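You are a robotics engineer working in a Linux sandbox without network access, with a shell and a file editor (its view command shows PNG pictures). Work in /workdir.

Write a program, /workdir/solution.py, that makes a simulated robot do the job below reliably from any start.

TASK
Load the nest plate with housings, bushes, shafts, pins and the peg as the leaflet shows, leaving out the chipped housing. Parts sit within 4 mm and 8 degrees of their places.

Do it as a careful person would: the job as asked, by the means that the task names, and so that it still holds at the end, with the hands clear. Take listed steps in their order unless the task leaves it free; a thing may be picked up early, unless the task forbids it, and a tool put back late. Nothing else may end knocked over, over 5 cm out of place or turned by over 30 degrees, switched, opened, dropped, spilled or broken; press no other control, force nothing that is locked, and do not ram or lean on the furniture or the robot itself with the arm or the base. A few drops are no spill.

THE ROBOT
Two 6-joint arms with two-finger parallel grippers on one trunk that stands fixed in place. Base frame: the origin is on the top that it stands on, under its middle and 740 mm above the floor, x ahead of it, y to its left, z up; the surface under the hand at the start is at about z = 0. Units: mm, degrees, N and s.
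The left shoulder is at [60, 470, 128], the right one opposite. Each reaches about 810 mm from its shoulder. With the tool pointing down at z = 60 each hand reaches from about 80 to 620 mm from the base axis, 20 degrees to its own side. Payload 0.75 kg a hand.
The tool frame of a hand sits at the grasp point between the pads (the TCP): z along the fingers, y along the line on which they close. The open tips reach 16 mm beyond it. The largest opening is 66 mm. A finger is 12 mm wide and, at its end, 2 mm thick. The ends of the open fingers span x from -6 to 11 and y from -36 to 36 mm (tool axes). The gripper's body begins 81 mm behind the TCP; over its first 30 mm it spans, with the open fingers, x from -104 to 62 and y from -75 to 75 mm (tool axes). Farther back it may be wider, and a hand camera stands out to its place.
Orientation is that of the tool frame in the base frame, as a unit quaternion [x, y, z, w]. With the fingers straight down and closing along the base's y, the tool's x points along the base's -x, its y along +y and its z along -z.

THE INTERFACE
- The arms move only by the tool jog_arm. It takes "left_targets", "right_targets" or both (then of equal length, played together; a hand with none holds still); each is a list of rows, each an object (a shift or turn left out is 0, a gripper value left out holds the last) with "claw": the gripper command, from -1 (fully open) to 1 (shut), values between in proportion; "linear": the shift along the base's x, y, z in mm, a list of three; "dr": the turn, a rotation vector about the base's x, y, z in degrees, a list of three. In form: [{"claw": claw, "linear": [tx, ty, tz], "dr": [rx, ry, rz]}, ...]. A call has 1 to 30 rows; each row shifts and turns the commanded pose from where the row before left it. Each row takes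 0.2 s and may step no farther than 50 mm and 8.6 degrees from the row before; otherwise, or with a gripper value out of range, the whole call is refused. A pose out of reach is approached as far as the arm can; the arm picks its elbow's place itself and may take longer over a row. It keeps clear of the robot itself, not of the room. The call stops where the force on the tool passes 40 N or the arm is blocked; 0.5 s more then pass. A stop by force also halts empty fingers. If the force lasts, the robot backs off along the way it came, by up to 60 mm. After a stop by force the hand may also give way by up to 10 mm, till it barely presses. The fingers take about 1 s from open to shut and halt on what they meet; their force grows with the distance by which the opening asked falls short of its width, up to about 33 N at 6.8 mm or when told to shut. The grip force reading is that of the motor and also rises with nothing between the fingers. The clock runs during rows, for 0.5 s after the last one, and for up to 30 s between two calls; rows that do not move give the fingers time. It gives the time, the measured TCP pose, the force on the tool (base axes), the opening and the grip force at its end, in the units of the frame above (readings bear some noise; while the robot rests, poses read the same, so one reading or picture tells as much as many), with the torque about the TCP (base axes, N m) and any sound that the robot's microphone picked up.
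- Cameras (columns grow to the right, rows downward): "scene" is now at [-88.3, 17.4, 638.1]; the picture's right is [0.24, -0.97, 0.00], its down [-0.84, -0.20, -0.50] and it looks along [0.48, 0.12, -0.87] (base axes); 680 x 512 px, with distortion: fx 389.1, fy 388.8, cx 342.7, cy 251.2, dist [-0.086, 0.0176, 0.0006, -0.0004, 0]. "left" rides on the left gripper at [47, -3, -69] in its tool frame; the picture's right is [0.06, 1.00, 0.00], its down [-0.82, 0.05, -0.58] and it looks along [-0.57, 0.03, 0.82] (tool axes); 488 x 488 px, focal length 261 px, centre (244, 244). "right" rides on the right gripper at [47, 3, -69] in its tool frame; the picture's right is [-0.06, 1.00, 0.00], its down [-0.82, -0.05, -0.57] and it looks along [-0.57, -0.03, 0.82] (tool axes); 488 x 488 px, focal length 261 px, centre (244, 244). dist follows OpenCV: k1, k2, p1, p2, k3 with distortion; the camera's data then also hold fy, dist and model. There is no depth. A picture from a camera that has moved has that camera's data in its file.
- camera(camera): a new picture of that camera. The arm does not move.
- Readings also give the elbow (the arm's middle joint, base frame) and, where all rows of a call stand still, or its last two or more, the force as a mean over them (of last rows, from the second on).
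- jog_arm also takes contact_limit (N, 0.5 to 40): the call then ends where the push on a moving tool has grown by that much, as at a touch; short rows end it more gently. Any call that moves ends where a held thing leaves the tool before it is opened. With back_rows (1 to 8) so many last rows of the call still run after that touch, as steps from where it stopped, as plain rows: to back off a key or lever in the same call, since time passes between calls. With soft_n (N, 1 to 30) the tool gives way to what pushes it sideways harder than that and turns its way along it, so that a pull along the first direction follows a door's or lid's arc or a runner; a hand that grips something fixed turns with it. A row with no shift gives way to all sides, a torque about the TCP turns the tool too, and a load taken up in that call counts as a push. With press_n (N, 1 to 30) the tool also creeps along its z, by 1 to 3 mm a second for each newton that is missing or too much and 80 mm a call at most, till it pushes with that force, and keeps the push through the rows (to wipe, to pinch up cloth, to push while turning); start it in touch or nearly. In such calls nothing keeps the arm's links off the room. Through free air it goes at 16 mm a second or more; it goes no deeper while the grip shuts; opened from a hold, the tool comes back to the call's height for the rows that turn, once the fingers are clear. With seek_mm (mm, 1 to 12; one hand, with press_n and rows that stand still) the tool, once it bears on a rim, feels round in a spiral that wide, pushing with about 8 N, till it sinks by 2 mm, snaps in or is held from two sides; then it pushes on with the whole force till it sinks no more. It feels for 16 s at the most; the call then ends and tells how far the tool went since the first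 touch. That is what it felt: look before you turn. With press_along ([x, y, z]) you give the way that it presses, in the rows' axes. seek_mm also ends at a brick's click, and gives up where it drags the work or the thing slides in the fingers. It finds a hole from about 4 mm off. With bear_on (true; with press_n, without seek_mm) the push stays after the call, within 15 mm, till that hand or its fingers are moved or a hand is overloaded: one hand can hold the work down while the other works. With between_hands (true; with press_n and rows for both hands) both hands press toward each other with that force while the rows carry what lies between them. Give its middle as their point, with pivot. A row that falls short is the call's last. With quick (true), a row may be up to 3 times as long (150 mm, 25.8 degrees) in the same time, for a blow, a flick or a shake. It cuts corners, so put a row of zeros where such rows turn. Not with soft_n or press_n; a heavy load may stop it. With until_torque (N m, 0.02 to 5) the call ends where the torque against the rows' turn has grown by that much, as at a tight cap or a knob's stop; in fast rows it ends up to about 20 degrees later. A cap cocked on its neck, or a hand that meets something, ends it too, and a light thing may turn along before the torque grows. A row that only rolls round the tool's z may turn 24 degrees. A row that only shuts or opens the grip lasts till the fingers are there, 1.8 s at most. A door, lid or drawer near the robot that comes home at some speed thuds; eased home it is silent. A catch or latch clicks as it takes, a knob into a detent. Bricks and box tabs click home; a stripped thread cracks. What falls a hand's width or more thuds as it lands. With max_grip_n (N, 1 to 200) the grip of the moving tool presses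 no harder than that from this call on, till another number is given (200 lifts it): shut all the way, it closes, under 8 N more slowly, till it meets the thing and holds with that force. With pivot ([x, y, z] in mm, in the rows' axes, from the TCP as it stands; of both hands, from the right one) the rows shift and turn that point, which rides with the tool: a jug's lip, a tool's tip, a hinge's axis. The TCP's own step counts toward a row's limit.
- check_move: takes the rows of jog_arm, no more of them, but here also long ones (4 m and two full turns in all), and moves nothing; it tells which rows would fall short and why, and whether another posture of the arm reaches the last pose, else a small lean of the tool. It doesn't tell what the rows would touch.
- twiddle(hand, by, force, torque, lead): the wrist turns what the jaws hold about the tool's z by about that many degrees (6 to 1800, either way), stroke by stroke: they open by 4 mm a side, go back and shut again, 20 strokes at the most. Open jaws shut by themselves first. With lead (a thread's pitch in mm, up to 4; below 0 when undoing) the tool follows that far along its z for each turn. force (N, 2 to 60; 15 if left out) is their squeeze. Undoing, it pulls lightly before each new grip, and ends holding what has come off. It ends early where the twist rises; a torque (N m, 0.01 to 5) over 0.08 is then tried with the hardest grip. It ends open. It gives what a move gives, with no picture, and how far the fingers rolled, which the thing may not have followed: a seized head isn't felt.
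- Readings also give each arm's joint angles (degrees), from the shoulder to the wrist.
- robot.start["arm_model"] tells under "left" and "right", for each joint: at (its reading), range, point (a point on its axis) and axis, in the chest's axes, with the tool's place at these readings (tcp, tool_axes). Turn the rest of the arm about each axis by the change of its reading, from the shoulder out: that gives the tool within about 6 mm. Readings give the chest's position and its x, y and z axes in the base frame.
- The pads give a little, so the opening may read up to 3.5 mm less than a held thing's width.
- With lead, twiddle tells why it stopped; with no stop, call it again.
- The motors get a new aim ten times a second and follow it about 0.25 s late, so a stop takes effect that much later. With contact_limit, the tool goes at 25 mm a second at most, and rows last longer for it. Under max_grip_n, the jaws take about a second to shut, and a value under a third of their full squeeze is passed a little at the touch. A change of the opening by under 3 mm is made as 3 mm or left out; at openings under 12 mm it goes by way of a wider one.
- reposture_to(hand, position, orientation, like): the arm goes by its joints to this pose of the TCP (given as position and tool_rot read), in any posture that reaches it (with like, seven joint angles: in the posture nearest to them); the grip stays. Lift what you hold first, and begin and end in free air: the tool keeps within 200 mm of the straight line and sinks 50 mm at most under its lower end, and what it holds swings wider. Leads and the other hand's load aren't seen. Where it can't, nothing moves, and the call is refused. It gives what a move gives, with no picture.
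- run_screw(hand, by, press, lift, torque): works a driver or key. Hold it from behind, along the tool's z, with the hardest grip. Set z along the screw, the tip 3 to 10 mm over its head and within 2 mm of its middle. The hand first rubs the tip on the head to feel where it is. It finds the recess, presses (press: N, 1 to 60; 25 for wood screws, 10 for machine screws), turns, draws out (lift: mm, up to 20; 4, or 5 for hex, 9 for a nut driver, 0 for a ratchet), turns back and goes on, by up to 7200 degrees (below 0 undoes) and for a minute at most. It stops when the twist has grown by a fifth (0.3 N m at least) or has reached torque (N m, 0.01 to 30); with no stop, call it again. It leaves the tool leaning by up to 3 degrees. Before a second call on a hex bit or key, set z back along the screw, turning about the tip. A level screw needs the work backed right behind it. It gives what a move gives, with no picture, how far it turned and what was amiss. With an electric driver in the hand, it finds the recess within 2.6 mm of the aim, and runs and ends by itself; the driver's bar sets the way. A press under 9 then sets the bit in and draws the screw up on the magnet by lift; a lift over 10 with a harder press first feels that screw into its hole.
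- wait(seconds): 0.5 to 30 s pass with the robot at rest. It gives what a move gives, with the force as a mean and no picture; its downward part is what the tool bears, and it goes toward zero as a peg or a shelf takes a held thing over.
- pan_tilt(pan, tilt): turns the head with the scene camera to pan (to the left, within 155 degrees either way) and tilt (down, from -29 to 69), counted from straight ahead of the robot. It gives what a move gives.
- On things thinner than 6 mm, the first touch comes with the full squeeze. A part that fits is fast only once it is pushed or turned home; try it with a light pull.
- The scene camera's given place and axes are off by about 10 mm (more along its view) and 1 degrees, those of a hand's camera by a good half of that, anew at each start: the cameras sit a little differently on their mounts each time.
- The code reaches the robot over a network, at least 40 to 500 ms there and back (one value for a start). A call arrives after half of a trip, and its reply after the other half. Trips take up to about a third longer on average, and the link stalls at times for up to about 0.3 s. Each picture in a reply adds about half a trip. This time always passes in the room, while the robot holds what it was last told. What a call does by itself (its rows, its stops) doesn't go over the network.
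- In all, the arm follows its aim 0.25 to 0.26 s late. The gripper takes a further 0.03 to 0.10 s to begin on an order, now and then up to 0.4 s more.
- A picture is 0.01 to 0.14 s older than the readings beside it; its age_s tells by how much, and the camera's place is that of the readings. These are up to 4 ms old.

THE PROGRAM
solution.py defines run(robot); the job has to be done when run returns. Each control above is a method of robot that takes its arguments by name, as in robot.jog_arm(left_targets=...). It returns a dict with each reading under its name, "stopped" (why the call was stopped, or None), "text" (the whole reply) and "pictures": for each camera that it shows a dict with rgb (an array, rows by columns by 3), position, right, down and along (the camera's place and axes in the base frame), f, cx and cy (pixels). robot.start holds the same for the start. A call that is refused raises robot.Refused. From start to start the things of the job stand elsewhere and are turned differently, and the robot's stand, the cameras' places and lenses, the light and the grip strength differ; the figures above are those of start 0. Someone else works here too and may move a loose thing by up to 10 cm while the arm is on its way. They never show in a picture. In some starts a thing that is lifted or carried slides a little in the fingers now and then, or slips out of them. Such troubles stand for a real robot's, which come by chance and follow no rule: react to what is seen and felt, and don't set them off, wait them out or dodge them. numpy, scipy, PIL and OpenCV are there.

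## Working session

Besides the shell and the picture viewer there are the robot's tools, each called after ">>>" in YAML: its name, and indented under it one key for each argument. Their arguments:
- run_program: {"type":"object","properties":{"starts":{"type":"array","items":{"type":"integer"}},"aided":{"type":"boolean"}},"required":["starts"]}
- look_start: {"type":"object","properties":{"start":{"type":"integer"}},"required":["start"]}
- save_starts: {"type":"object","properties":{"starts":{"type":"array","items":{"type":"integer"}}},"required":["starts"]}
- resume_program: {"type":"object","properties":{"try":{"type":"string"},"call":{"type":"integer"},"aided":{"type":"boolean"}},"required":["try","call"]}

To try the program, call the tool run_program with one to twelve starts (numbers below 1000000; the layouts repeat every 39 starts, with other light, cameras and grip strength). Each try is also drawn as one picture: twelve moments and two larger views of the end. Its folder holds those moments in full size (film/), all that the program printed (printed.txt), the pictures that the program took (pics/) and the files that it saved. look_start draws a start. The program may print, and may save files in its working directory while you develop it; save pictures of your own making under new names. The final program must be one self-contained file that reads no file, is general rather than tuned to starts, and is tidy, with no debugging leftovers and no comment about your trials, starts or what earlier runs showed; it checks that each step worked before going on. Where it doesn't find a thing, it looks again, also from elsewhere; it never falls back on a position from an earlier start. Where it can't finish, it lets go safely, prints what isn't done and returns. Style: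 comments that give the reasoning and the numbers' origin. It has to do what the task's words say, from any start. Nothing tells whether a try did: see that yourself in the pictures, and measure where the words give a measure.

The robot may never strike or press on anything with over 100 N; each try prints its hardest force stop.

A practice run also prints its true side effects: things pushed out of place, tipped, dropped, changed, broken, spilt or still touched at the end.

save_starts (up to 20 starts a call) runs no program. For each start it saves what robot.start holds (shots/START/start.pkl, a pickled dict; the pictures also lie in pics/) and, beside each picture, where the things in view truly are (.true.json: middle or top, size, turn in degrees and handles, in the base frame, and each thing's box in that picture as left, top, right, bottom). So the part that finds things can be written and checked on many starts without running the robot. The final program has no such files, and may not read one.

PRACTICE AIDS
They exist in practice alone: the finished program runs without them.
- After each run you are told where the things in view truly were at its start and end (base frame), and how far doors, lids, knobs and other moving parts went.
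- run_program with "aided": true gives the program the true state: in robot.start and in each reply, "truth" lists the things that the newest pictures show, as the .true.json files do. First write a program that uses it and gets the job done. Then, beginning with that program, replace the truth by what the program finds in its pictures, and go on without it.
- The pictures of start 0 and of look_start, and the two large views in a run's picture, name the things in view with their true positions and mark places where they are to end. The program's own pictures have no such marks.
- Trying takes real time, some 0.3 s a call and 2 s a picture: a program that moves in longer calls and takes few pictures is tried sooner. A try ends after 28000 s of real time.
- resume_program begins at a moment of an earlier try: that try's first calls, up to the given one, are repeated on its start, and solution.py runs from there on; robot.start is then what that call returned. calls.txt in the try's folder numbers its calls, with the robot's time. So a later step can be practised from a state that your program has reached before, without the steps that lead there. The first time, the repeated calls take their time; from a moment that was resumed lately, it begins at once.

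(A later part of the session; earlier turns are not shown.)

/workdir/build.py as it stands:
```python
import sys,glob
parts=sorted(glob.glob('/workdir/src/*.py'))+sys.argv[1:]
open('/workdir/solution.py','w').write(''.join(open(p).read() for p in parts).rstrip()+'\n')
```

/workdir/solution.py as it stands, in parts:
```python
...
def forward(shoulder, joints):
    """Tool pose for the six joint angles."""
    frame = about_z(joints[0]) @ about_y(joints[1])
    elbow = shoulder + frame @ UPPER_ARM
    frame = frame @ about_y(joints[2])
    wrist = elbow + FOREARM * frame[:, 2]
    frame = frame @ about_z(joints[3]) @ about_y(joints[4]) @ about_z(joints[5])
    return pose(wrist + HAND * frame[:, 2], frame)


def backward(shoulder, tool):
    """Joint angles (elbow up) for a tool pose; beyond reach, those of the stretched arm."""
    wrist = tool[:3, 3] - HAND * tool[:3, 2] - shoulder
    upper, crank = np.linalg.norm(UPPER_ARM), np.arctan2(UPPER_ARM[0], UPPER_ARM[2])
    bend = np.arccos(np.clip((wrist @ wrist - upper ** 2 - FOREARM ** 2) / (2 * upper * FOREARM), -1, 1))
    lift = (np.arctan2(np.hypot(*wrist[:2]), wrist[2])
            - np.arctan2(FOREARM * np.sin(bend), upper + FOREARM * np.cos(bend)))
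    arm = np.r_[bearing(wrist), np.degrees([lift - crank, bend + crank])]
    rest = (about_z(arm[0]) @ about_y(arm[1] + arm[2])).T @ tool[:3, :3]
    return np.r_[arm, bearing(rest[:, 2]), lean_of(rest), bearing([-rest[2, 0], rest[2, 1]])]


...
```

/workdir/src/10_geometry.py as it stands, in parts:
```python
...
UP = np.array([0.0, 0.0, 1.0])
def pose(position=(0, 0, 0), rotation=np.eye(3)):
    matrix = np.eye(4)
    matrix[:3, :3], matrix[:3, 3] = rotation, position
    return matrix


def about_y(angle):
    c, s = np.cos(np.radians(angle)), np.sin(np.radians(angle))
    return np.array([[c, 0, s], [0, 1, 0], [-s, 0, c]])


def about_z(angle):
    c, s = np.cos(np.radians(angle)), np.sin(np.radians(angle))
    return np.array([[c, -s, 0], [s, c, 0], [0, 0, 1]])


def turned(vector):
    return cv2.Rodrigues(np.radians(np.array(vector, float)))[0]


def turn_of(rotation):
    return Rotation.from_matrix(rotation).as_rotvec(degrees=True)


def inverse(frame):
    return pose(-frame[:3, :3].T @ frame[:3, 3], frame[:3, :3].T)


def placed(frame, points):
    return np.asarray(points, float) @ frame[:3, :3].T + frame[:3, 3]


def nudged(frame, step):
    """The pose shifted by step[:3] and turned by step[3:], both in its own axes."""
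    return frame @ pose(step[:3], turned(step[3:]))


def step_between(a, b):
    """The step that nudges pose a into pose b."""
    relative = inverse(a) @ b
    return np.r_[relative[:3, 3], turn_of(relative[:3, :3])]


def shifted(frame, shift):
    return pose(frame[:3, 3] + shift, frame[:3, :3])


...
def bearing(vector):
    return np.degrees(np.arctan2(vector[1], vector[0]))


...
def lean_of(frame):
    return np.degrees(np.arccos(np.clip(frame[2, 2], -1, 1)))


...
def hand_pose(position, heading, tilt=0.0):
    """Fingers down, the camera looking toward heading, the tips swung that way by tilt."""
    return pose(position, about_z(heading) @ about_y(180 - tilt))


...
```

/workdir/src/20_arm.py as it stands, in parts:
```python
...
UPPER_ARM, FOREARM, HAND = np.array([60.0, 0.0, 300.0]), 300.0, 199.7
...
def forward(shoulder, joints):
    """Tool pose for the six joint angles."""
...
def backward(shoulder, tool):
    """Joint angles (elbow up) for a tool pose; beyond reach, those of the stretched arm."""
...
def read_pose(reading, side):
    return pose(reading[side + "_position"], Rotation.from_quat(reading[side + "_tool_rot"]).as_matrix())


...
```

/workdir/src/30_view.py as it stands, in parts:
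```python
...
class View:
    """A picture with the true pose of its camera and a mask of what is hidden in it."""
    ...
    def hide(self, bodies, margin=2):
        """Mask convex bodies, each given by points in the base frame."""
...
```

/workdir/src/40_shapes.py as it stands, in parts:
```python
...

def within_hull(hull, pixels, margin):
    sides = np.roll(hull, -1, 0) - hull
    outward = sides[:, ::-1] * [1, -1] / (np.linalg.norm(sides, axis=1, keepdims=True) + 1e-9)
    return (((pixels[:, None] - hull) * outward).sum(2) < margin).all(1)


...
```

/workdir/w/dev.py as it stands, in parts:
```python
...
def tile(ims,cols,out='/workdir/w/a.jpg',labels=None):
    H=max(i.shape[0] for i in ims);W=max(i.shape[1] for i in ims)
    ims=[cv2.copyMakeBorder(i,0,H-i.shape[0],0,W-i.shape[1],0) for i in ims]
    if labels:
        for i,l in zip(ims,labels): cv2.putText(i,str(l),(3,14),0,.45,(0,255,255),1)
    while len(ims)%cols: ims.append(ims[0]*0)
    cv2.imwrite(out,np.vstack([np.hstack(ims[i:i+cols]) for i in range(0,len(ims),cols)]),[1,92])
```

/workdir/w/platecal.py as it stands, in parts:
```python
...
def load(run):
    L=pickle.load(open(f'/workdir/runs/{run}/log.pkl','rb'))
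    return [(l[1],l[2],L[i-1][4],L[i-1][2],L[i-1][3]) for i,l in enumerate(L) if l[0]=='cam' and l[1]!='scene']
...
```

```bash
cd /workdir && cat w/dev.py && echo ---- && cat w/geo.py && echo ---- && cat w/geo3.py && echo ---- && cat w/ex1.py
```

```text
import sys,pickle,glob
src=''.join(open(p).read() for p in sorted(glob.glob('/workdir/src/*.py')))
exec(compile(src,'src','exec'))
np.set_printoptions(precision=2,suppress=True,linewidth=200)
def draw(view,shape,frame,sc=3,pad=25,im=None):
    P,N,K=shape.edges(view,frame); uv=view.project(placed(frame,P)); ok=view.shows(uv)
    lo=np.clip(uv.min(0)-pad,0,None).astype(int); hi=np.minimum(uv.max(0)+pad,view.rgb.shape[1::-1]).astype(int)
    im=np.clip(view.rgb[lo[1]:hi[1],lo[0]:hi[0],::-1],0,255).astype(np.uint8)
    if im.size==0: return np.zeros((10,10,3),np.uint8)
    if sc>20: sc=sc/max(im.shape[:2])
    im=cv2.resize(im,None,fx=sc,fy=sc,interpolation=cv2.INTER_CUBIC)
    for u,o in zip((uv-lo+.5)*sc-.5,ok): cv2.circle(im,tuple(u.round().astype(int).tolist()),1,(0,0,255) if o else (255,255,0),-1)
    return im[::-1,::-1].copy() if view.rgb.shape[0]==view.rgb.shape[1] else im
def tile(ims,cols,out='/workdir/w/a.jpg',labels=None):
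    H=max(i.shape[0] for i in ims);W=max(i.shape[1] for i in ims)
    ims=[cv2.copyMakeBorder(i,0,H-i.shape[0],0,W-i.shape[1],0) for i in ims]
    if labels:
        for i,l in zip(ims,labels): cv2.putText(i,str(l),(3,14),0,.45,(0,255,255),1)
    while len(ims)%cols: ims.append(ims[0]*0)
    cv2.imwrite(out,np.vstack([np.hstack(ims[i:i+cols]) for i in range(0,len(ims),cols)]),[1,92])
----
exec(open('/workdir/w/dev.py').read())
# calibrate start 78 from both runs, then store views
SH={'left':np.array([60,470,128.]),'right':np.array([60,-470,128.])}
MT={'left':pose([47,-3,-67.85],turned(np.degrees([-0.4899,-0.4613,1.46]))),'right':pose([47,3,-67.9],turned(np.degrees([-0.4688,-0.4976,1.5747])))}
def cam(h,p,x):
    q=backward(SH[h],camera_pose(p)@inverse(MT[h]))
    tool=forward(SH[h],q+x[:6]); return tool@nudged(np.eye(4),x[6:12])@MT[h],tool
ac=pickle.load(open('/workdir/w/ac.pkl','rb'))
X={};PL={}
for run in ac:
    rows=ac[run]
    def res(x):
        Pl=standing(*x[:4]);o=[]
        for d in rows:
            p=dict(position=d['tn'],right=d['Rn'][:,0],down=d['Rn'][:,1],along=d['Rn'][:,2])
            c=cam(d['h'],p,x[4:16] if d['h']=='left' else x[16:])[0]
            o.append(step_between(c,Pl@pose(d['t']*1.004,d['R']))*[1,1,1,4,4,4])
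        return np.r_[np.ravel(o),x[4:]*.1,(x[2]-15)*10]
    s=least_squares(res,np.r_[325,172,15,0,np.zeros(24)]);print(run,s.x[:4],s.x[4:16],s.x[16:],np.std(s.fun))
    X[run]={'left':s.x[4:16],'right':s.x[16:]};PL[run]=standing(*s.x[:4])
L=pickle.load(open('/workdir/runs/006_start78/log.pkl','rb'))
V=[]
for i,l in enumerate(L):
    if l[0]=='cam' and l[1]!='scene':
        c,tool=cam(l[1],l[2],X['005_start78'][l[1]])
        w=[m for m in L[:i] if m[0]=='go'][-1][3][l[1]+'_width']
        V.append((l[3],l[1],l[2],c,tool,w))
V0=[]
for run in ac:
    L=pickle.load(open(f'/workdir/runs/{run}/log.pkl','rb'))
    for l in L:
        if l[0]=='cam' and l[1]!='scene':
            c,tool=cam(l[1],l[2],X[run][l[1]]);V0.append((run,l[1],l[2],c,tool,66.))
pickle.dump((V,V0,PL),open('/workdir/w/views.pkl','wb'))
----
exec(open('/workdir/w/dev.py').read())
V,V0,PL=pickle.load(open('/workdir/w/views.pkl','rb'))
def finger_bodies(tool,w):
    out=[]
    for s in(1,-1):
        P=np.array([[-1.5,0,15.5],[9,0,15.5],[-1.5,2,15.5],[9,2,15.5],[-16,0,-40],[-16,22,-40],[24,0,-25],[24,17,-25],[36,0,-42],[36,24,-42],[-20,0,-75],[-20,24,-75],[25,0,-75],[25,24,-75]],float)
        P[:,1]=s*(P[:,1]+w/2); out.append(placed(tool,P))
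    return out
views=[]
for tag,h,p,c,tool,w in V+[v for v in V0 if v[0]=='005_start78']:
    v=View(p,c);v.hide(finger_bodies(tool,w));views.append((tag,v))
def hous(t):
    return lambda g:Shape(t,[slab(g[0],g[1],g[2],g[3]),barrel(g[4],g[2],g[5],0,g[6])],[(g[7],g[8])])
M={'green':(hous('green'),[58,48,5,7,20,20,1,13.5,19],[(422,501,55),(150,164,-85),(217,497,-12)],[1,1,1,1,1,0,1,1,1]),
'blue':(hous('blue'),[58,48,5,7,18,23,1,13.5,22],[(297,577,-9),(484,201,5),(142,308,3)],[1,1,1,1,1,0,1,1,1]),
'bush':(lambda g:Shape('brass',[barrel(g[0],0,g[1],g[2]),barrel(g[3],g[1],g[4],0,g[5])],[(g[6],g[7])]),[12.5,14,1,17,22,.7,9,21],[(373,-58,0),(515,100,0),(398,-336,0)],[1,1,1,1,0,1,1,1]),
'peg':(lambda g:Shape('orange',[barrel(g[0],0,g[1],g[2]),barrel(g[3],g[1],g[4],g[6],g[5])],[]),[6.5,14,1,11,34,1.5,1],[(192,-57,0)],[1,1,1,1,0,1,1]),
'pin':(lambda g:Shape(None,[barrel(g[0],0,g[1],g[2],g[3])],[(g[4],g[5])]),[12.5,57,1.2,1.2,11.5,57],[(143,-186,0),(468,-8,0)],[0,0,1,1,1,1]),
'shaft':(lambda g:Shape(None,[barrel(g[0],g[6],g[1],0,g[3])],[(g[4],g[5])]),[8,71,1,1.2,7,71,20],[(282,-190,0),(280,-134,0)],[1,0,0,1,1,1,1]),
'socket':(lambda g:Shape(None,[],[(g[0],g[1]),(g[2],g[3])]),[12.5,27,7.5,27],[(368,22.5,0)],[1,1,1,1]),
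}
class Rings:
    tint=None
    def __init__(s,g): s.g=g
    def edges(s,view,frame):
        P=np.vstack([circle(s.g[0],s.g[1]),circle(s.g[2],s.g[3])[::-1]]);T=np.cross(UP,P)/10;T[:40]*=-1
        return P,normals_of(view,frame,P,T),np.full(80,LIGHTER)
M['socket']=(Rings,)+M['socket'][1:]
ims=[];labs=[]
for name in sys.argv[1:]:
    mk,g,inst,free=M[name];g=np.array(g,float);free=np.array(free,bool)
    obs=[]
    for x,y,yaw in inst:
        for tag,v in views:
            if tag in('side',) : continue
            if name=='bush' and x==373 and tag in('peg','pin','shaft','finger'): continue
            F=standing(x+y*.009-1,y-x*.009-1.8,0,yaw-.5);d=np.linalg.norm(v.eye-F[:3,3])
            if d>(230 if name!='peg' else 300): continue
            P=mk(g).edges(v,F)[0]
            if v.shows(v.project(placed(F,P))).mean()<.97: continue
            f=fit(v,mk(g),F,[3,3,.3,.1,.1,3 if len(g)==9 else .01])
            if f.support>.5: obs.append([v,f.frame,F])
    sp=np.array([3,3,.3,.1,.1,3 if len(g)==9 else .01])
    g0=g.copy()
    def dist(v,sh,F,m):
        P,N,K=sh.edges(v,F);uv=v.project(placed(F,P));k=np.linalg.norm(m[:,None]-uv,axis=2).argmin(1);return ((uv[k]-m)*N[k]).sum(1)
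    for it in range(5):
        H=np.diag(np.where(free,1/2.**2,1e6));B=H@(g-g0);sup=[]
        for o in obs:
            v,F,F0=o;sh=mk(g);f=fit(v,sh,pose(np.r_[F[:2,3],0],about_z(yaw_of(F))),sp,(3,2));F=o[1]=f.frame;sup.append(f.support)
            P,N,K=sh.edges(v,F);uv=v.project(placed(F,P));off,st=v.edges_near(uv,N,K,2.5,v.tint(sh.tint) if sh.tint else None)
            m=(uv+N*off[:,None])[st>3];r=dist(v,sh,F,m)
            J=np.array([(dist(v,sh,nudged(F,e*.1),m)-dist(v,sh,nudged(F,-e*.1),m))/.2 for e in np.eye(6)]+[(dist(v,mk(g+e*.1),F,m)-dist(v,mk(g-e*.1),F,m))/.2 for e in np.eye(len(g))]).T
            w=(abs(J).max(1)<8)/(1+(r/.7)**2)**2*2
            A=J.T@(J*w[:,None]);b=J.T@(r*w);A[:6,:6]+=np.diag(1/sp**2);b[2]+=F[2,3]/sp[2]**2;Ai=np.linalg.inv(A[:6,:6])
            H+=A[6:,6:]-A[6:,:6]@Ai@A[:6,6:];B+=b[6:]-A[6:,:6]@Ai@b[:6]
        g=g-np.linalg.solve(H,B)
    print(name,len(obs),g,'sd',np.sqrt(np.diag(np.linalg.inv(H))),'support',np.mean(sup).round(2))
    print('   pos err',np.array([o[1][:3,3]-o[2][:3,3] for o in obs])[:5].round(1).tolist())
    if name=='socket': print(np.array([placed(inverse(PL['005_start78']),o[1][:3,3]) for o in obs]).mean(0))
    obs.sort(key=lambda o:np.linalg.norm(o[0].eye-o[1][:3,3]))
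    for o in [obs[0],obs[len(obs)//3]]: ims.append(draw(o[0],mk(g),o[1],320,10));labs.append(name)
tile(ims,6,labels=labs)
----
import pickle
LOG=[]
def run(robot):
    st=robot.start
    SH={'left':np.array([60,470,128.]),'right':np.array([60,-470,128.])}
    OFF={'left':np.array([-.37,.19,1.0,-.55,-.6,-1.5]),'right':np.array([1.26,.42,-.68,-5.04,.93,-1.4])}
    cmd={h:read_pose(st,h) for h in SH}
    claw={h:-1 for h in SH}
    def go(h,T,w=None,hold=1,raw=False):
        if not raw: T=forward(SH[h],backward(SH[h],T)-OFF[h])
        if w is not None: claw[h]=1-2*w/66
        d=T[:3,3]-cmd[h][:3,3]; rv=turn_of(T[:3,:3]@cmd[h][:3,:3].T)
        n=int(max(1,np.ceil(np.linalg.norm(d)/35),np.ceil(np.linalg.norm(rv)/8)))
        rows=[dict(linear=(d/n).tolist(),dr=(rv/n).tolist(),claw=claw[h]) for i in range(n)]+[dict(claw=claw[h]) for i in range(hold)]
        r=robot.jog_arm(**{h+'_targets':rows}); cmd[h]=T
        if 'reach' in r['text'] or r['stopped']: print('!!',len(LOG),r['stopped'],[l for l in r['text'].split('\n') if 'reach' in l])
        r=dict(r); r.pop('truth',None); LOG.append(('go',h,T,r))
    def cam(c,tag=''):
        r=robot.camera(camera=c); LOG.append(('cam',c,r['pictures'][c],tag))
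    def rep(h,T):
        r=robot.reposture_to(hand=h,position=T[:3,3].tolist(),orientation=Rotation.from_matrix(T[:3,:3]).as_quat().tolist())
        cmd[h]=T; r=dict(r); r.pop('truth',None); LOG.append(('go',h,T,r)); print(r['text'][:600])
    rep('right',hand_pose([250,-520,250],-15)); rep('left',hand_pose([250,520,250],15))
    def orbit(h,c,yaws,z,tag,back=10):
        for y in yaws:
            go(h,hand_pose(np.array([c[0],c[1],z])+about_z(y)@[back,0,0],y)); cam(h,tag)
    # plate views for calibration
    for h,s in(('left',1),('right',-1)):
        for p,y,t in ([((300,200,170),-10,0),((330,230,150),-80,0),((280,150,200),40,0),((330,270,140),-60,25),((230,200,130),-20,20),((370,200,130),-110,0)] if s>0 else [((270,20,160),40,0),((300,30,150),100,0),((260,40,190),20,10),((320,80,150),70,25),((250,60,130),45,20),((320,20,130),125,0)]):
            go(h,hand_pose(p,y,t)); cam(h,'plate')
        if s>0:
            orbit(h,(430,385),[-100,-50,0,50,100],60,'chip')
            go(h,hand_pose([420,440,110],50))
            orbit(h,(422,501),[50,0,-50],50,'green')
            go(h,hand_pose([360,540,110],0))
            orbit(h,(297,577),[-20,30,80],50,'blue')
            go(h,hand_pose([300,400,110],0))
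            for w in(66,50,36,24,12,0): go(h,cmd[h],w,hold=4,raw=True); cam(h,'finger')
            go(h,hand_pose([250,520,250],15),66)
    h='right'
    go(h,hand_pose([340,0,120],70))
    orbit(h,(372,23),[30,70,110],75,'socket',0)
    go(h,hand_pose([373,-58,110],70))
    orbit(h,(373,-58),[20,70,120],50,'bush',0)
    go(h,hand_pose([192,-57,120],70))
    orbit(h,(192,-57),[20,70,120],60,'peg',0)
    go(h,hand_pose([143,-186,120],70))
    orbit(h,(143,-186),[20,70,120],85,'pin',0)
    go(h,hand_pose([282,-190,130],70))
    orbit(h,(282,-190),[100,50,0],100,'shaft',0)
    go(h,hand_pose([250,-330,120],0))
    for w in(66,50,36,24,12,0): go(h,cmd[h],w,hold=4,raw=True); cam(h,'finger')
    # joint sweeps
    for T in (hand_pose([300,-30,130],50),hand_pose([250,-330,130],30)):
        go(h,T,66)
        q=backward(SH[h],cmd[h])
        for d in [1]*7+[-1]*9+[1]*6:
            q=q+d*np.array([.4,.4,-.4,.5,.5,.5]); go(h,forward(SH[h],q),hold=0,raw=True); LOG.append(('sweep',))
    go('right',hand_pose([300,-130,160],0))
    go('left',hand_pose([300,170,260],-90,50)); cam('left','side'); cam('scene','side')
    go('right',hand_pose([300,-130,160],90)); cam('left','side'); cam('scene','side')
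    pickle.dump(LOG,open('log.pkl','wb'))
```

View /workdir/start0/pics/000_scene.png

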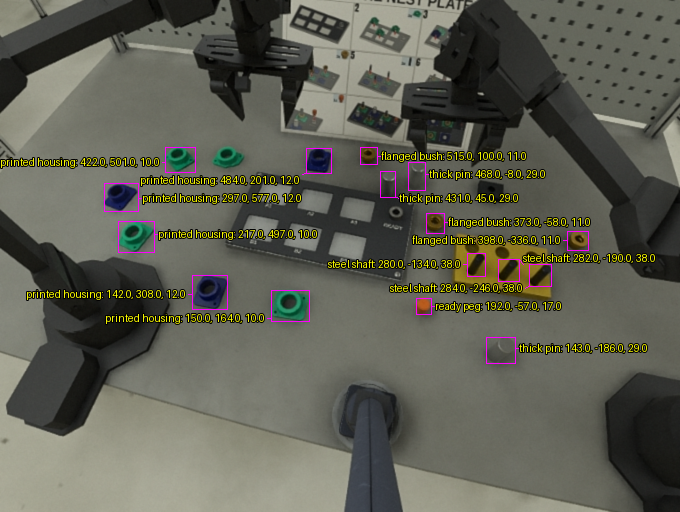

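```bash
cd /workdir && cat > w/fing.py <<'E'
exec(open('/workdir/w/dev.py').read())
V,V0,PL=pickle.load(open('/workdir/w/views.pkl','rb'))
def finger_bodies(tool,w):
    out=[]
    for s in(1,-1):
        P=np.array([[-1.5,0,15.5],[9,0,15.5],[-1.5,2,15.5],[9,2,15.5],[-16,0,-40],[-16,22,-40],[24,0,-25],[24,17,-25],[36,0,-42],[36,24,-42],[-20,0,-75],[-20,24,-75],[25,0,-75],[25,24,-75]],float)
        P[:,1]=s*(P[:,1]+w/2); out.append(placed(tool,P))
    return out
ims=[]
F=[v for v in V if v[0]=='finger']
for tag,h,p,c,tool,w in [F[0],F[3],F[6],F[9]]:
    v=View(p,c);v.hide(finger_bodies(tool,w),0)
    im=np.clip((v.rgb/128)**.6*150,0,255).astype(np.uint8)[...,::-1].copy()
    cs,_=cv2.findContours(v.hidden,cv2.RETR_LIST,cv2.CHAIN_APPROX_NONE);cv2.drawContours(im,cs,-1,(0,0,255),1)
    ims.append(im[::-1,::-1].copy())
tile(ims,2)
E
python3 w/fing.py
```

```text
(no output)
```

View /workdir/w/a.jpg

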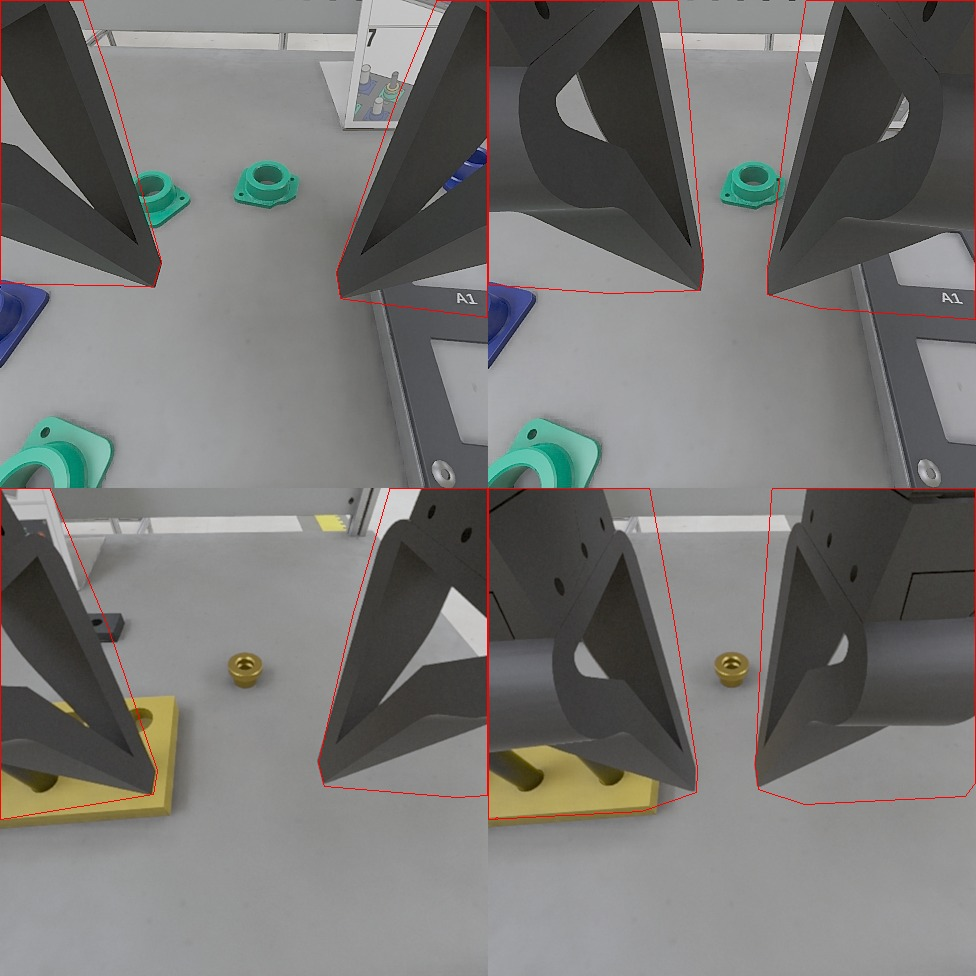

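```bash
cd /workdir
cat > w/lag.py <<'E'
exec(open('/workdir/w/dev.py').read())
SH={'left':np.array([60,470,128.]),'right':np.array([60,-470,128.])}
L=pickle.load(open('/workdir/runs/006_start78/log.pkl','rb'))
for h in SH:
    G=[l for l in L if l[0]=='go' and l[1]==h]
    rows=[]
    for a,b in zip(G,G[1:]):
        if 'reach' in b[3]['text']: print('reach'); 
        qa,qb=backward(SH[h],a[2]),backward(SH[h],b[2])
        T=a[2].copy(); T[:3,3]=.1*a[2][:3,3]+.9*b[2][:3,3]; T[:3,:3]=turned(.9*turn_of(b[2][:3,:3]@a[2][:3,:3].T))@a[2][:3,:3]
        s=np.sign(qb-backward(SH[h],T))
        qr=backward(SH[h],read_pose(b[3],h))
        rows.append((qb,qb-qa,s,qr-qb))
    for j in range(6):
        A=[];y=[]
        for q,d,s,lag in rows:
            if abs(d[j])<3 or s[j]!=np.sign(d[j]): continue
            T=forward(SH[h],q);u=about_z(q[0])[:,0]
            wr=T[:3,3]-HAND*T[:3,2];el=SH[h]+about_z(q[0])@about_y(q[1])@UPPER_ARM
            mid=.5*(T[:3,3]+wr)
            lev=[0,(mid-SH[h])@u,(mid-el)@u,np.cross(mid-wr,-UP)@(wr-el)/300,(mid-wr)@u,0][j]/300
            A.append([1,lev,s[j],s[j]*abs(lev)]);y.append(lag[j])
        A=np.array(A);y=np.array(y)
        if len(y)<4: continue
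        c=np.linalg.solve(A.T@A+1e-3*np.eye(4),A.T@y);print(h,j+1,len(y),c,'rms',np.std(A@c-y).round(2),'lever',A[:,1].min().round(2),A[:,1].max().round(2))
print(L[0][3]['text'])
import json;print(json.dumps(pickle.load(open('/workdir/shots/3/start.pkl','rb'))['arm_model'])[:900])
E
python3 w/lag.py
```

```text
left 1 14 [-0.21  0.   -0.26  0.  ] rms 0.37 lever 0.0 0.0
left 2 9 [-0.19  0.87 -0.4  -0.14] rms 0.14 lever 0.65 1.38
left 3 10 [-1.63  2.22  2.02 -2.48] rms 0.17 lever 0.81 1.06
left 5 14 [-0.08 -2.21  0.01 -1.72] rms 0.23 lever 0.0 0.13
left 6 22 [-0.47  0.   -0.35  0.  ] rms 0.36 lever 0.0 0.0
right 1 12 [-0.01  0.   -0.29  0.  ] rms 0.12 lever 0.0 0.0
right 2 16 [ 0.05  0.74 -0.05 -0.46] rms 0.27 lever 0.78 1.95
right 3 19 [-0.49  1.29  1.15 -1.69] rms 0.39 lever 0.87 1.14
right 4 4 [-0.05 -0.45 -0.19  0.45] rms 0.07 lever -0.04 0.03
right 5 13 [-0.24  0.81 -0.07 -0.74] rms 0.26 lever 0.0 0.14
right 6 30 [-0.01  0.   -0.35  0.  ] rms 0.16 lever 0.0 0.0
t: 2.3
left_position: [300.9, 291.0, 344.5]
left_tool_rot: [0.001, 1.0, 0.005, -0.008]
left_wrist_force: [0.9, -1.0, 0.7]
left_moment: [0.05, 0.02, 0.02]
left_width: 66.1
left_finger_force: 0.1
left_joint angles: [36.6, -6.4, 0.0, 74.6, 0.1, 112.9, 36.4]
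left_elbow: [81.0, 454.9, 433.0]
right_position: [251.3, -518.6, 247.8]
right_tool_rot: [0.128, 0.992, 0.001, -0.005]
right_wrist_force: [2.7, 1.1, 1.1]
right_moment: [0.03, 0.05, -0.06]
right_width: 66.1
right_finger_force: 0.1
right_joint angles: [-14.3, -30.1, 0.0, 114.3, 0.0, 96.4, 0.4]
right_elbow: [-36.1, -446.1, 416.9]
chest position: [-0.0, 0.0, 128.0]
chest axes: [[1.0, -0.0001, 0.0], [0.0001, 1.0, 0.0], [0.0, 0.0, 1.0]]
head pan, tilt: [15.2, 56.1]
{"left": {"at": [51.68, 15.09, 0.0, 71.89, 0.09, 94.3, 51.21], "range": [[-175.0, 175.0], [-104.0, 70.0], [0.0, 0.0], [2.0, 178.0], [-175.0, 175.0], [-105.0, 126.0], [-175.0, 175.0]], "point": [[60.0, 470.0, -48.0], [60.0, 470.0, 0.0], [60.0, 470.0, 0.0], [144.1, 363.6, 274.2], [267.9, 206.9, 284.7], [329.9, 128.6, 289.9], [328.3, 130.3, 185.2]], "axis": [[0.0, 0.0, -1.0], [0.7845, 0.6201, 0.0], [0.0, 0.0, 0.0], [0.7845, 0.6201, 0.0], [-0.6192, 0.7835, -0.0526], [0.7846, 0.62, -0.0015], [0.0151, -0.0166, 0.9997]], "slides": [false, false, false, false, false, false, false], "tcp": [326.9, 131.9, 90.3], "tool_axes": [[-0.9999, 0.0073, 0.0144], [0.0076, 0.9998, 0.0165], [-0.0143, 0.0166, -0.9998]]}, "right": {"at": [52.15, 17.11, 0.0, 68.91, 0.1, 95.2, 51.76], "range": [[-175.0, 175.0], [-104.0, 70.0], [0.0, 0.0], [2.0, 178.0], [-175.0, 175.0], [-105.0, 126.0], [-175.0, 175.0]], "point": [
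```

```bash
cd /workdir && cat > src/20_arm.py <<'E'
# ---------------------------------------------------------------- arms

# Link lengths and joint ranges, as robot.start["arm_model"] gives them.
SHOULDERS = {"left": np.array([60.0, 470.0, 128.0]), "right": np.array([60.0, -470.0, 128.0])}
UPPER_ARM, FOREARM, HAND = np.array([60.0, 0.0, 300.0]), 300.0, 199.7
JOINT_LOW = np.array([-175, -104, 2, -175, -105, -175.0])
JOINT_HIGH = np.array([175, 70, 178, 175, 126, 175.0])
# The hand cameras' nominal poses in the tool frame.
MOUNTS = {"left": pose([47, -3, -67.85], turned([-28.07, -26.43, 83.65])),
          "right": pose([47, 3, -67.9], turned([-26.86, -28.51, 90.22]))}
OPEN = 66.0
# Measured: each joint rests this far beyond its command (sag), less what friction holds back (play),
# without load and for each 300 mm of the lever on which the hand's weight pulls.
SAG, SAG_BY_LEVER = np.array([0, 0, 0, 0, -0.15, 0]), np.array([0, 0.8, 0.6, 0.5, 0.5, 0])
PLAY, PLAY_BY_LEVER = np.array([0.33, 0.15, 0.15, 0.18, 0.18, 0.36]), np.array([0, 0.4, 0.35, 0.3, 0.3, 0])


def forward(shoulder, joints):
    """Tool pose for the six joint angles."""
    frame = about_z(joints[0]) @ about_y(joints[1])
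    elbow = shoulder + frame @ UPPER_ARM
    frame = frame @ about_y(joints[2])
    wrist = elbow + FOREARM * frame[:, 2]
    frame = frame @ about_z(joints[3]) @ about_y(joints[4]) @ about_z(joints[5])
    return pose(wrist + HAND * frame[:, 2], frame)


def backward(shoulder, tool):
    """Joint angles (elbow up) for a tool pose; beyond reach, those of the stretched arm."""
    wrist = tool[:3, 3] - HAND * tool[:3, 2] - shoulder
    upper, crank = np.linalg.norm(UPPER_ARM), np.arctan2(UPPER_ARM[0], UPPER_ARM[2])
    bend = np.arccos(np.clip((wrist @ wrist - upper ** 2 - FOREARM ** 2) / (2 * upper * FOREARM), -1, 1))
    lift = (np.arctan2(np.hypot(*wrist[:2]), wrist[2])
            - np.arctan2(FOREARM * np.sin(bend), upper + FOREARM * np.cos(bend)))
    arm = np.r_[bearing(wrist), np.degrees([lift - crank, bend + crank])]
    rest = (about_z(arm[0]) @ about_y(arm[1] + arm[2])).T @ tool[:3, :3]
    return np.r_[arm, bearing(rest[:, 2]), lean_of(rest), bearing([-rest[2, 0], rest[2, 1]])]


def levers(joints):
    """Horizontal lever of the hand's middle about each joint, in units of 300 mm."""
    tool = forward(np.zeros(3), np.r_[0, joints[1:]])
    hand, elbow = tool[:3, 3] - HAND / 2 * tool[:3, 2], about_y(joints[1]) @ UPPER_ARM
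    return np.array([0, hand[0], hand[0] - elbow[0], hand[1], HAND / 2 * tool[0, 2], 0]) / 300


def camera_pose(picture):
    axes = np.array([picture["right"], picture["down"], picture["along"]], float).T
    return pose(picture["position"], Rotation.from_matrix(axes).as_matrix())


def paced(poses, stride):
    """Thin out a dense list of poses to rows of at most stride mm, starting and ending gently."""
    steps = [step_between(a, b) for a, b in zip(poses, poses[1:])]
    # 6.5 degrees a row leave room below the robot's 8.6 for the friction to be made up.
    length = np.cumsum([0] + [max(np.linalg.norm(s[:3]) / stride, np.linalg.norm(s[3:]) / 6.5) for s in steps])
    count = int(length[-1]) + 3
    speed = np.minimum(1, (0.5 + np.minimum(np.arange(count), np.arange(count)[::-1])) / 2)
    marks = np.interp(np.cumsum(speed) / speed.sum() * length[-1], length, np.arange(len(poses)))
    whole = np.minimum(marks.astype(int), len(steps) - 1)
    return [nudged(poses[i], steps[i] * (mark - i)) for i, mark in zip(whole, marks)]


class Arm:
    """An arm with its calibration, and with moves that make up for its soft, sticky joints.

    Poses are true poses; joint angles are as the motors read them.
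    """

    def __init__(self, robot, side):
        self.robot, self.side, self.shoulder = robot, side, SHOULDERS[side]
        self.errors = np.zeros(12)  # of the six joint readings and of the camera's mount
        self.reading, self.opening = robot.start, OPEN
        self.command, self.command_known = self.joints, False
        self.way = np.ones(6)  # the direction in which each joint moved last
        self.learned = np.zeros((2, 6))  # what the lag has differed from its model, for either direction

    @property
    def joints(self):
        rotation = Rotation.from_quat(self.reading[self.side + "_tool_rot"]).as_matrix()
        return backward(self.shoulder, pose(self.reading[self.side + "_position"], rotation))

    @property
    def tool(self):
        return forward(self.shoulder, self.joints + self.errors[:6])

    @property
    def width(self):
        return self.reading[self.side + "_width"]

    def joints_for(self, tool):
        return backward(self.shoulder, tool) - self.errors[:6]

    def poses_at(self, picture, errors):
        """True poses of the tool and of the camera when a picture was taken."""
        joints = backward(self.shoulder, camera_pose(picture) @ inverse(MOUNTS[self.side]))
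        tool = forward(self.shoulder, joints + errors[:6])
        return tool, nudged(tool, errors[6:]) @ MOUNTS[self.side]

    def view_of(self, picture):
        tool, camera = self.poses_at(picture, self.errors)
        view = View(picture, camera)
        view.hide([placed(tool, body) for body in finger_bodies(self.width)])
        return view

    def snapshot(self):
        return self.robot.camera(camera=self.side)["pictures"][self.side]

    def look(self):
        return self.view_of(self.snapshot())

    def lag(self, joints):
        lever = levers(joints)
        return (SAG + SAG_BY_LEVER * lever - self.way * (PLAY + PLAY_BY_LEVER * abs(lever))
                + self.learned[(self.way > 0).astype(int), range(6)])

    def reset_to(self, joints):
        """Rows count from the commanded pose, which a stop leaves unknown; this makes it known again."""
        goal = forward(self.shoulder, joints)
        self.reading = self.robot.reposture_to(
            hand=self.side, position=goal[:3, 3].tolist(),
            orientation=Rotation.from_matrix(goal[:3, :3]).as_quat().tolist())
        self.command, self.command_known = joints, not self.reading["stopped"]

    def play(self, rows, **options):
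        """Run rows; False if the robot broke off or fell short."""
        for first in range(0, len(rows), 30):
            part = [dict(row, claw=1 - 2 * self.opening / OPEN) for row in rows[first:first + 30]]
            self.reading = self.robot.jog_arm(**{self.side + "_targets": part}, **options)
            if options or self.reading["stopped"] or "out of reach" in self.reading["text"]:
                self.command, self.command_known = self.joints - self.lag(self.joints), False
                return False
        return True

    def follow(self, poses, free=True):
        """Pass through the poses, one a row. A move that ends in free air teaches the joints' lag."""
        rows, last, aim = [], self.joints, forward(self.shoulder, self.command)
        for joints in map(self.joints_for, poses):
            moving = abs(joints - last) > 0.06  # less than that is the readings' rounding
            self.way = np.where(moving, np.sign(joints - last), self.way)
            self.command = np.where(moving, joints - self.lag(joints), self.command)
            last, before, aim = np.where(moving, joints, last), aim, forward(self.shoulder, self.command)
            shift, turn = aim[:3, 3] - before[:3, 3], turn_of(aim[:3, :3] @ before[:3, :3].T)
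            count = 1 + int(max(np.linalg.norm(shift) / 49, np.linalg.norm(turn) / 8.5))
            rows += [{"linear": (shift / count).tolist(), "dr": (turn / count).tolist()}] * count
        moved = last != self.joints
        if not self.play(rows + [{}]):
            return False
        if free:
            surprise = self.joints - self.command - self.lag(last)
            self.learned[(self.way > 0).astype(int), range(6)] += 0.7 * moved * np.clip(surprise, -1, 1)
        return True

    def move(self, goal, stride=20.0, free=True):
        """A short straight move."""
        start = self.tool
        return self.follow(paced([start, goal], stride), free)

    def swung(self, point, spot):
        """The present pose with the wrist turned just so far that a point of the tool is over a spot.

        The wrist joints have short levers, so their friction costs tenths of a millimetre,
        where that of the shoulder and elbow costs several.
        """
        wrist = placed(self.tool, [0, 0, -HAND])
        lever = placed(self.tool, point) - wrist
        shift = np.r_[(spot - placed(self.tool, point))[:2], 0]
        rotation = turned(np.degrees(np.cross(UP, shift) / lever[2]))
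        return pose(wrist - rotation @ wrist, rotation) @ self.tool

    def set_fingers(self, opening):
        """Open or shut, giving the fingers their second for the full stroke and 0.4 s to begin."""
        rows = 2 + int(5 * abs(opening - self.width) / OPEN)
        self.opening = opening
        self.play([{}] * rows)


E
python3 - <<'E'
s=open('/workdir/src/40_shapes.py').read()
s=s.replace('''def within_hull(''','''def finger_bodies(opening):
    """The two fingers as convex bodies in the tool frame: wedges from the tips back to their rail."""
    wedge = np.array([[-1.5, 0, 15.5], [9, 0, 15.5], [-1.5, 2, 15.5], [9, 2, 15.5], [24, 0, -25], [19, 18, -33],
                      [-14, 0, -40], [-14, 22, -40], [25, 0, -45], [25, 40, -45],
                      [-20, 0, -75], [-20, 45, -75], [25, 0, -75], [25, 45, -75]])
    return [(wedge + [0, opening / 2, 0]) * [1, sign, 1] for sign in (1, -1)]


def within_hull(''')
open('/workdir/src/40_shapes.py','w').write(s)
E
sed -i '/^def finger_bodies/,/^    return out/d' w/fing.py && python3 w/fing.py
cat > w/ex2.py <<'E'
import pickle
def run(robot):
    LOG=[]
    arms={s:Arm(robot,s) for s in SHOULDERS}
    for s,sg in(('right',-1),('left',1)):
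        a=arms[s]; a.reset_to(a.joints_for(hand_pose([270,520*sg,320],15*sg)))
    pics=[]
    for pan in(0,40,-40):
        robot.pan_tilt(pan=pan,tilt=58)
        r=robot.camera(camera='scene'); pics.append((r['pictures']['scene'],r.get('truth')))
    pickle.dump(pics,open('scene.pkl','wb'))
    rng=np.random.default_rng(1)
    for s,sg in(('right',-1),('left',1)):
        a=arms[s]
        def rec(tag,g):
            LOG.append((s,tag,g,a.tool,a.joints,a.command.copy(),a.way.copy(),a.learned.copy(),a.reading['stopped']))
        for x,y in((330,-250),(300,-60),(200,-200),(330,60)):
            y=y*-sg
            hd=bearing(np.array([x,y,0])-a.shoulder)+rng.uniform(-30,30)
            g=hand_pose([x,y,200],hd); a.move(g,35); rec('travel',g)
            g=hand_pose([x+rng.normal()*2,y+rng.normal()*2,140],hd); a.move(g); rec('down',g)
            g0=g
            g=shifted(a.swung([0,0,30],placed(g0,[0,0,30])),[0,0,-8]); a.move(g); rec('trimdown',g)
            for k in range(2):
                g=a.swung([0,0,30],placed(g0,[0,0,30])); a.move(g); rec('trim%d'%k,g)
            g=shifted(a.swung([0,0,30],placed(g0,[0,0,30])),[0,0,-15]); a.move(g,8); rec('insert',g)
            g=shifted(a.tool,[0,0,25]); a.move(g,10); rec('up',g)
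            g=shifted(g,[0,0,60]); a.move(g); rec('up2',g)
        a.reset_to(a.joints_for(hand_pose([270,520*sg,320],15*sg)))
    pickle.dump(LOG,open('log.pkl','wb'))
E
python3 build.py w/ex2.py
```

```text
Traceback (most recent call last):
  File "/workdir/w/fing.py", line 6, in <module>
    v=View(p,c);v.hide(finger_bodies(tool,w),0)
                       ~~~~~~~~~~~~~^^^^^^^^
TypeError: finger_bodies() takes 1 positional argument but 2 were given
```

>>> run_program:
  starts: [1,2,3,4]
  aided: true

```text
start 1: the program ran to its end; ended at 133 s after 74 calls; force stops 0; side effects: none; picture: runs/007_start1/film.png
truly, at the start (base frame, mm): printed housing middle [215.0, 155.0, 10.0], turned 143.0 degrees; printed housing middle [115.0, 281.0, 12.0], turned 36.0 degrees; flanged bush middle [639.0, -284.0, 11.0], turned -65.0 degrees; steel shaft middle [259.0, -273.0, 38.0], turned -97.0 degrees; thick pin middle [608.0, -425.0, 29.0], turned -121.0 degrees; printed housing middle [235.0, 465.0, 10.0], turned 11.0 degrees; printed housing middle [326.0, 334.0, 12.0], turned -112.0 degrees; flanged bush middle [514.0, -98.0, 11.0], turned -152.0 degrees; steel shaft middle [252.0, -329.0, 38.0], turned -97.0 degrees; thick pin middle [660.0, -196.0, 29.0], turned 168.0 degrees; printed housing middle [297.0, 204.0, 10.0], turned -97.0 degrees; flanged bush middle [366.0, -502.0, 11.0], turned 9.0 degrees; steel shaft middle [245.0, -384.0, 38.0], turned -97.0 degrees; thick pin middle [531.0, -291.0, 29.0], turned -113.0 degrees; ready peg middle [452.0, -272.0, 17.0], turned 162.0 degrees; chipped housing middle [445.0, 195.0, 10.0], turned -100.0 degrees
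truly, at the end (base frame, mm): printed housing middle [215.0, 155.0, 10.0], turned 143.0 degrees; printed housing middle [115.0, 281.0, 12.0], turned 36.0 degrees; flanged bush middle [639.0, -284.0, 11.0], turned -65.0 degrees; steel shaft middle [259.0, -273.0, 38.0], turned -97.0 degrees; thick pin middle [608.0, -425.0, 29.0], turned -121.0 degrees; printed housing middle [326.0, 334.0, 12.0], turned -112.0 degrees; flanged bush middle [514.0, -98.0, 11.0], turned -152.0 degrees; steel shaft middle [252.0, -329.0, 38.0], turned -97.0 degrees; thick pin middle [660.0, -196.0, 29.0], turned 168.0 degrees; printed housing middle [297.0, 204.0, 10.0], turned -97.0 degrees; flanged bush middle [366.0, -502.0, 11.0], turned 9.0 degrees; steel shaft middle [245.0, -384.0, 38.0], turned -97.0 degrees; thick pin middle [531.0, -291.0, 29.0], turned -113.0 degrees; ready peg middle [452.0, -272.0, 17.0], turned 162.0 degrees; pin stand middle [277.0, -332.0, 10.0], turned -97.0 degrees; peg stand middle [485.0, -365.0, 7.0], turned -90.0 degrees

start 2: the program ran to its end; ended at 132 s after 74 calls; force stops 0; side effects: none; picture: runs/007_start2/film.png
truly, at the start (base frame, mm): printed housing middle [381.0, 569.0, 10.0], turned 88.0 degrees; printed housing middle [208.0, 476.0, 12.0], turned -28.0 degrees; flanged bush middle [390.0, 183.0, 11.0], turned 82.0 degrees; steel shaft middle [268.0, -84.0, 38.0], turned -99.0 degrees; thick pin middle [319.0, 0.0, 29.0], turned -10.0 degrees; printed housing middle [297.0, 448.0, 12.0], turned 86.0 degrees; flanged bush middle [516.0, -69.0, 11.0], turned 110.0 degrees; steel shaft middle [259.0, -140.0, 38.0], turned -99.0 degrees; thick pin middle [107.0, -163.0, 29.0], turned 25.0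 degrees; printed housing middle [491.0, 502.0, 10.0], turned 166.0 degrees; printed housing middle [450.0, 699.0, 12.0], turned 20.0 degrees; flanged bush middle [445.0, -17.0, 11.0], turned 109.0 degrees; steel shaft middle [250.0, -195.0, 38.0], turned -99.0 degrees; thick pin middle [379.0, -103.0, 29.0], turned -135.0 degrees; ready peg middle [182.0, -19.0, 17.0], turned -153.0 degrees; leaflet middle [541.0, 237.0, 133.0], turned -91.0 degrees
truly, at the end (base frame, mm): printed housing middle [381.0, 569.0, 10.0], turned 88.0 degrees; printed housing middle [208.0, 476.0, 12.0], turned -28.0 degrees; flanged bush middle [390.0, 183.0, 11.0], turned 82.0 degrees; steel shaft middle [268.0, -84.0, 38.0], turned -99.0 degrees; thick pin middle [319.0, 0.0, 29.0], turned -10.0 degrees; printed housing middle [297.0, 448.0, 12.0], turned 86.0 degrees; flanged bush middle [516.0, -69.0, 11.0], turned 110.0 degrees; steel shaft middle [259.0, -140.0, 38.0], turned -99.0 degrees; thick pin middle [107.0, -163.0, 29.0], turned 25.0 degrees; flanged bush middle [445.0, -17.0, 11.0], turned 109.0 degrees; steel shaft middle [250.0, -195.0, 38.0], turned -99.0 degrees; thick pin middle [379.0, -103.0, 29.0], turned -135.0 degrees; ready peg middle [182.0, -19.0, 17.0], turned -153.0 degrees; chipped housing middle [395.0, 445.0, 10.0], turned -100.0 degrees; leaflet middle [541.0, 237.0, 133.0], turned -91.0 degrees

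start 3: the program ran to its end; ended at 130 s after 74 calls; force stops 0; side effects: none; picture: runs/007_start3/film.png
truly, at the start (base frame, mm): printed housing middle [469.0, 387.0, 10.0], turned -98.0 degrees; printed housing middle [231.0, 326.0, 12.0], turned 50.0 degrees; flanged bush middle [465.0, 44.0, 11.0], turned -46.0 degrees; steel shaft middle [294.0, -195.0, 38.0], turned -83.0 degrees; thick pin middle [163.0, 57.0, 29.0], turned -107.0 degrees; printed housing middle [471.0, 179.0, 10.0], turned 173.0 degrees; printed housing middle [124.0, 289.0, 12.0], turned -150.0 degrees; flanged bush middle [161.0, -348.0, 11.0], turned 133.0 degrees; steel shaft middle [301.0, -250.0, 38.0], turned -83.0 degrees; thick pin middle [449.0, -113.0, 29.0], turned -117.0 degrees; printed housing middle [85.0, 157.0, 10.0], turned 84.0 degrees; printed housing middle [352.0, 342.0, 12.0], turned 172.0 degrees; flanged bush middle [551.0, -302.0, 11.0], turned -73.0 degrees; steel shaft middle [308.0, -306.0, 38.0], turned -83.0 degrees; thick pin middle [218.0, -248.0, 29.0], turned 68.0 degrees; ready peg middle [132.0, -186.0, 17.0], turned -5.0 degrees
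truly, at the end (base frame, mm): printed housing middle [469.0, 387.0, 10.0], turned -98.0 degrees; printed housing middle [231.0, 326.0, 12.0], turned 50.0 degrees; flanged bush middle [465.0, 44.0, 11.0], turned -46.0 degrees; steel shaft middle [294.0, -195.0, 38.0], turned -83.0 degrees; thick pin middle [163.0, 57.0, 29.0], turned -107.0 degrees; printed housing middle [471.0, 179.0, 10.0], turned 173.0 degrees; printed housing middle [124.0, 289.0, 12.0], turned -150.0 degrees; flanged bush middle [161.0, -348.0, 11.0], turned 133.0 degrees; steel shaft middle [301.0, -250.0, 38.0], turned -83.0 degrees; thick pin middle [449.0, -113.0, 29.0], turned -117.0 degrees; printed housing middle [85.0, 157.0, 10.0], turned 84.0 degrees; printed housing middle [352.0, 342.0, 12.0], turned 172.0 degrees; flanged bush middle [551.0, -302.0, 11.0], turned -73.0 degrees; steel shaft middle [308.0, -306.0, 38.0], turned -83.0 degrees; thick pin middle [218.0, -248.0, 29.0], turned 68.0 degrees; ready peg middle [132.0, -186.0, 17.0], turned -5.0 degrees

start 4: the program ran to its end; ended at 130 s after 74 calls; force stops 0; side effects: none; picture: runs/007_start4/film.png
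truly, at the start (base frame, mm): printed housing middle [491.0, 321.0, 10.0], turned -47.0 degrees; printed housing middle [238.0, 331.0, 12.0], turned 22.0 degrees; flanged bush middle [61.0, -74.0, 11.0], turned 122.0 degrees; steel shaft middle [256.0, -298.0, 38.0], turned -94.0 degrees; thick pin middle [382.0, -373.0, 29.0], turned -33.0 degrees; printed housing middle [95.0, 51.0, 10.0], turned 114.0 degrees; printed housing middle [1.0, 223.0, 12.0], turned 16.0 degrees; flanged bush middle [158.0, -167.0, 11.0], turned -78.0 degrees; steel shaft middle [252.0, -353.0, 38.0], turned -94.0 degrees; thick pin middle [318.0, -489.0, 29.0], turned 136.0 degrees; printed housing middle [113.0, 195.0, 10.0], turned 11.0 degrees; printed housing middle [396.0, 347.0, 12.0], turned 152.0 degrees; flanged bush middle [349.0, -211.0, 11.0], turned 39.0 degrees; steel shaft middle [247.0, -409.0, 38.0], turned -94.0 degrees; thick pin middle [414.0, -44.0, 29.0], turned 137.0 degrees; ready peg middle [460.0, -236.0, 17.0], turned -102.0 degrees
truly, at the end (base frame, mm): printed housing middle [491.0, 321.0, 10.0], turned -47.0 degrees; printed housing middle [238.0, 331.0, 12.0], turned 22.0 degrees; flanged bush middle [61.0, -74.0, 11.0], turned 122.0 degrees; steel shaft middle [256.0, -298.0, 38.0], turned -94.0 degrees; thick pin middle [382.0, -373.0, 29.0], turned -33.0 degrees; printed housing middle [95.0, 51.0, 10.0], turned 114.0 degrees; printed housing middle [1.0, 223.0, 12.0], turned 16.0 degrees; flanged bush middle [158.0, -167.0, 11.0], turned -78.0 degrees; steel shaft middle [252.0, -353.0, 38.0], turned -94.0 degrees; thick pin middle [318.0, -489.0, 29.0], turned 136.0 degrees; printed housing middle [113.0, 195.0, 10.0], turned 11.0 degrees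; printed housing middle [396.0, 347.0, 12.0], turned 152.0 degrees; flanged bush middle [349.0, -211.0, 11.0], turned 39.0 degrees; steel shaft middle [247.0, -409.0, 38.0], turned -94.0 degrees; thick pin middle [414.0, -44.0, 29.0], turned 137.0 degrees; ready peg middle [460.0, -236.0, 17.0], turned -102.0 degrees
```

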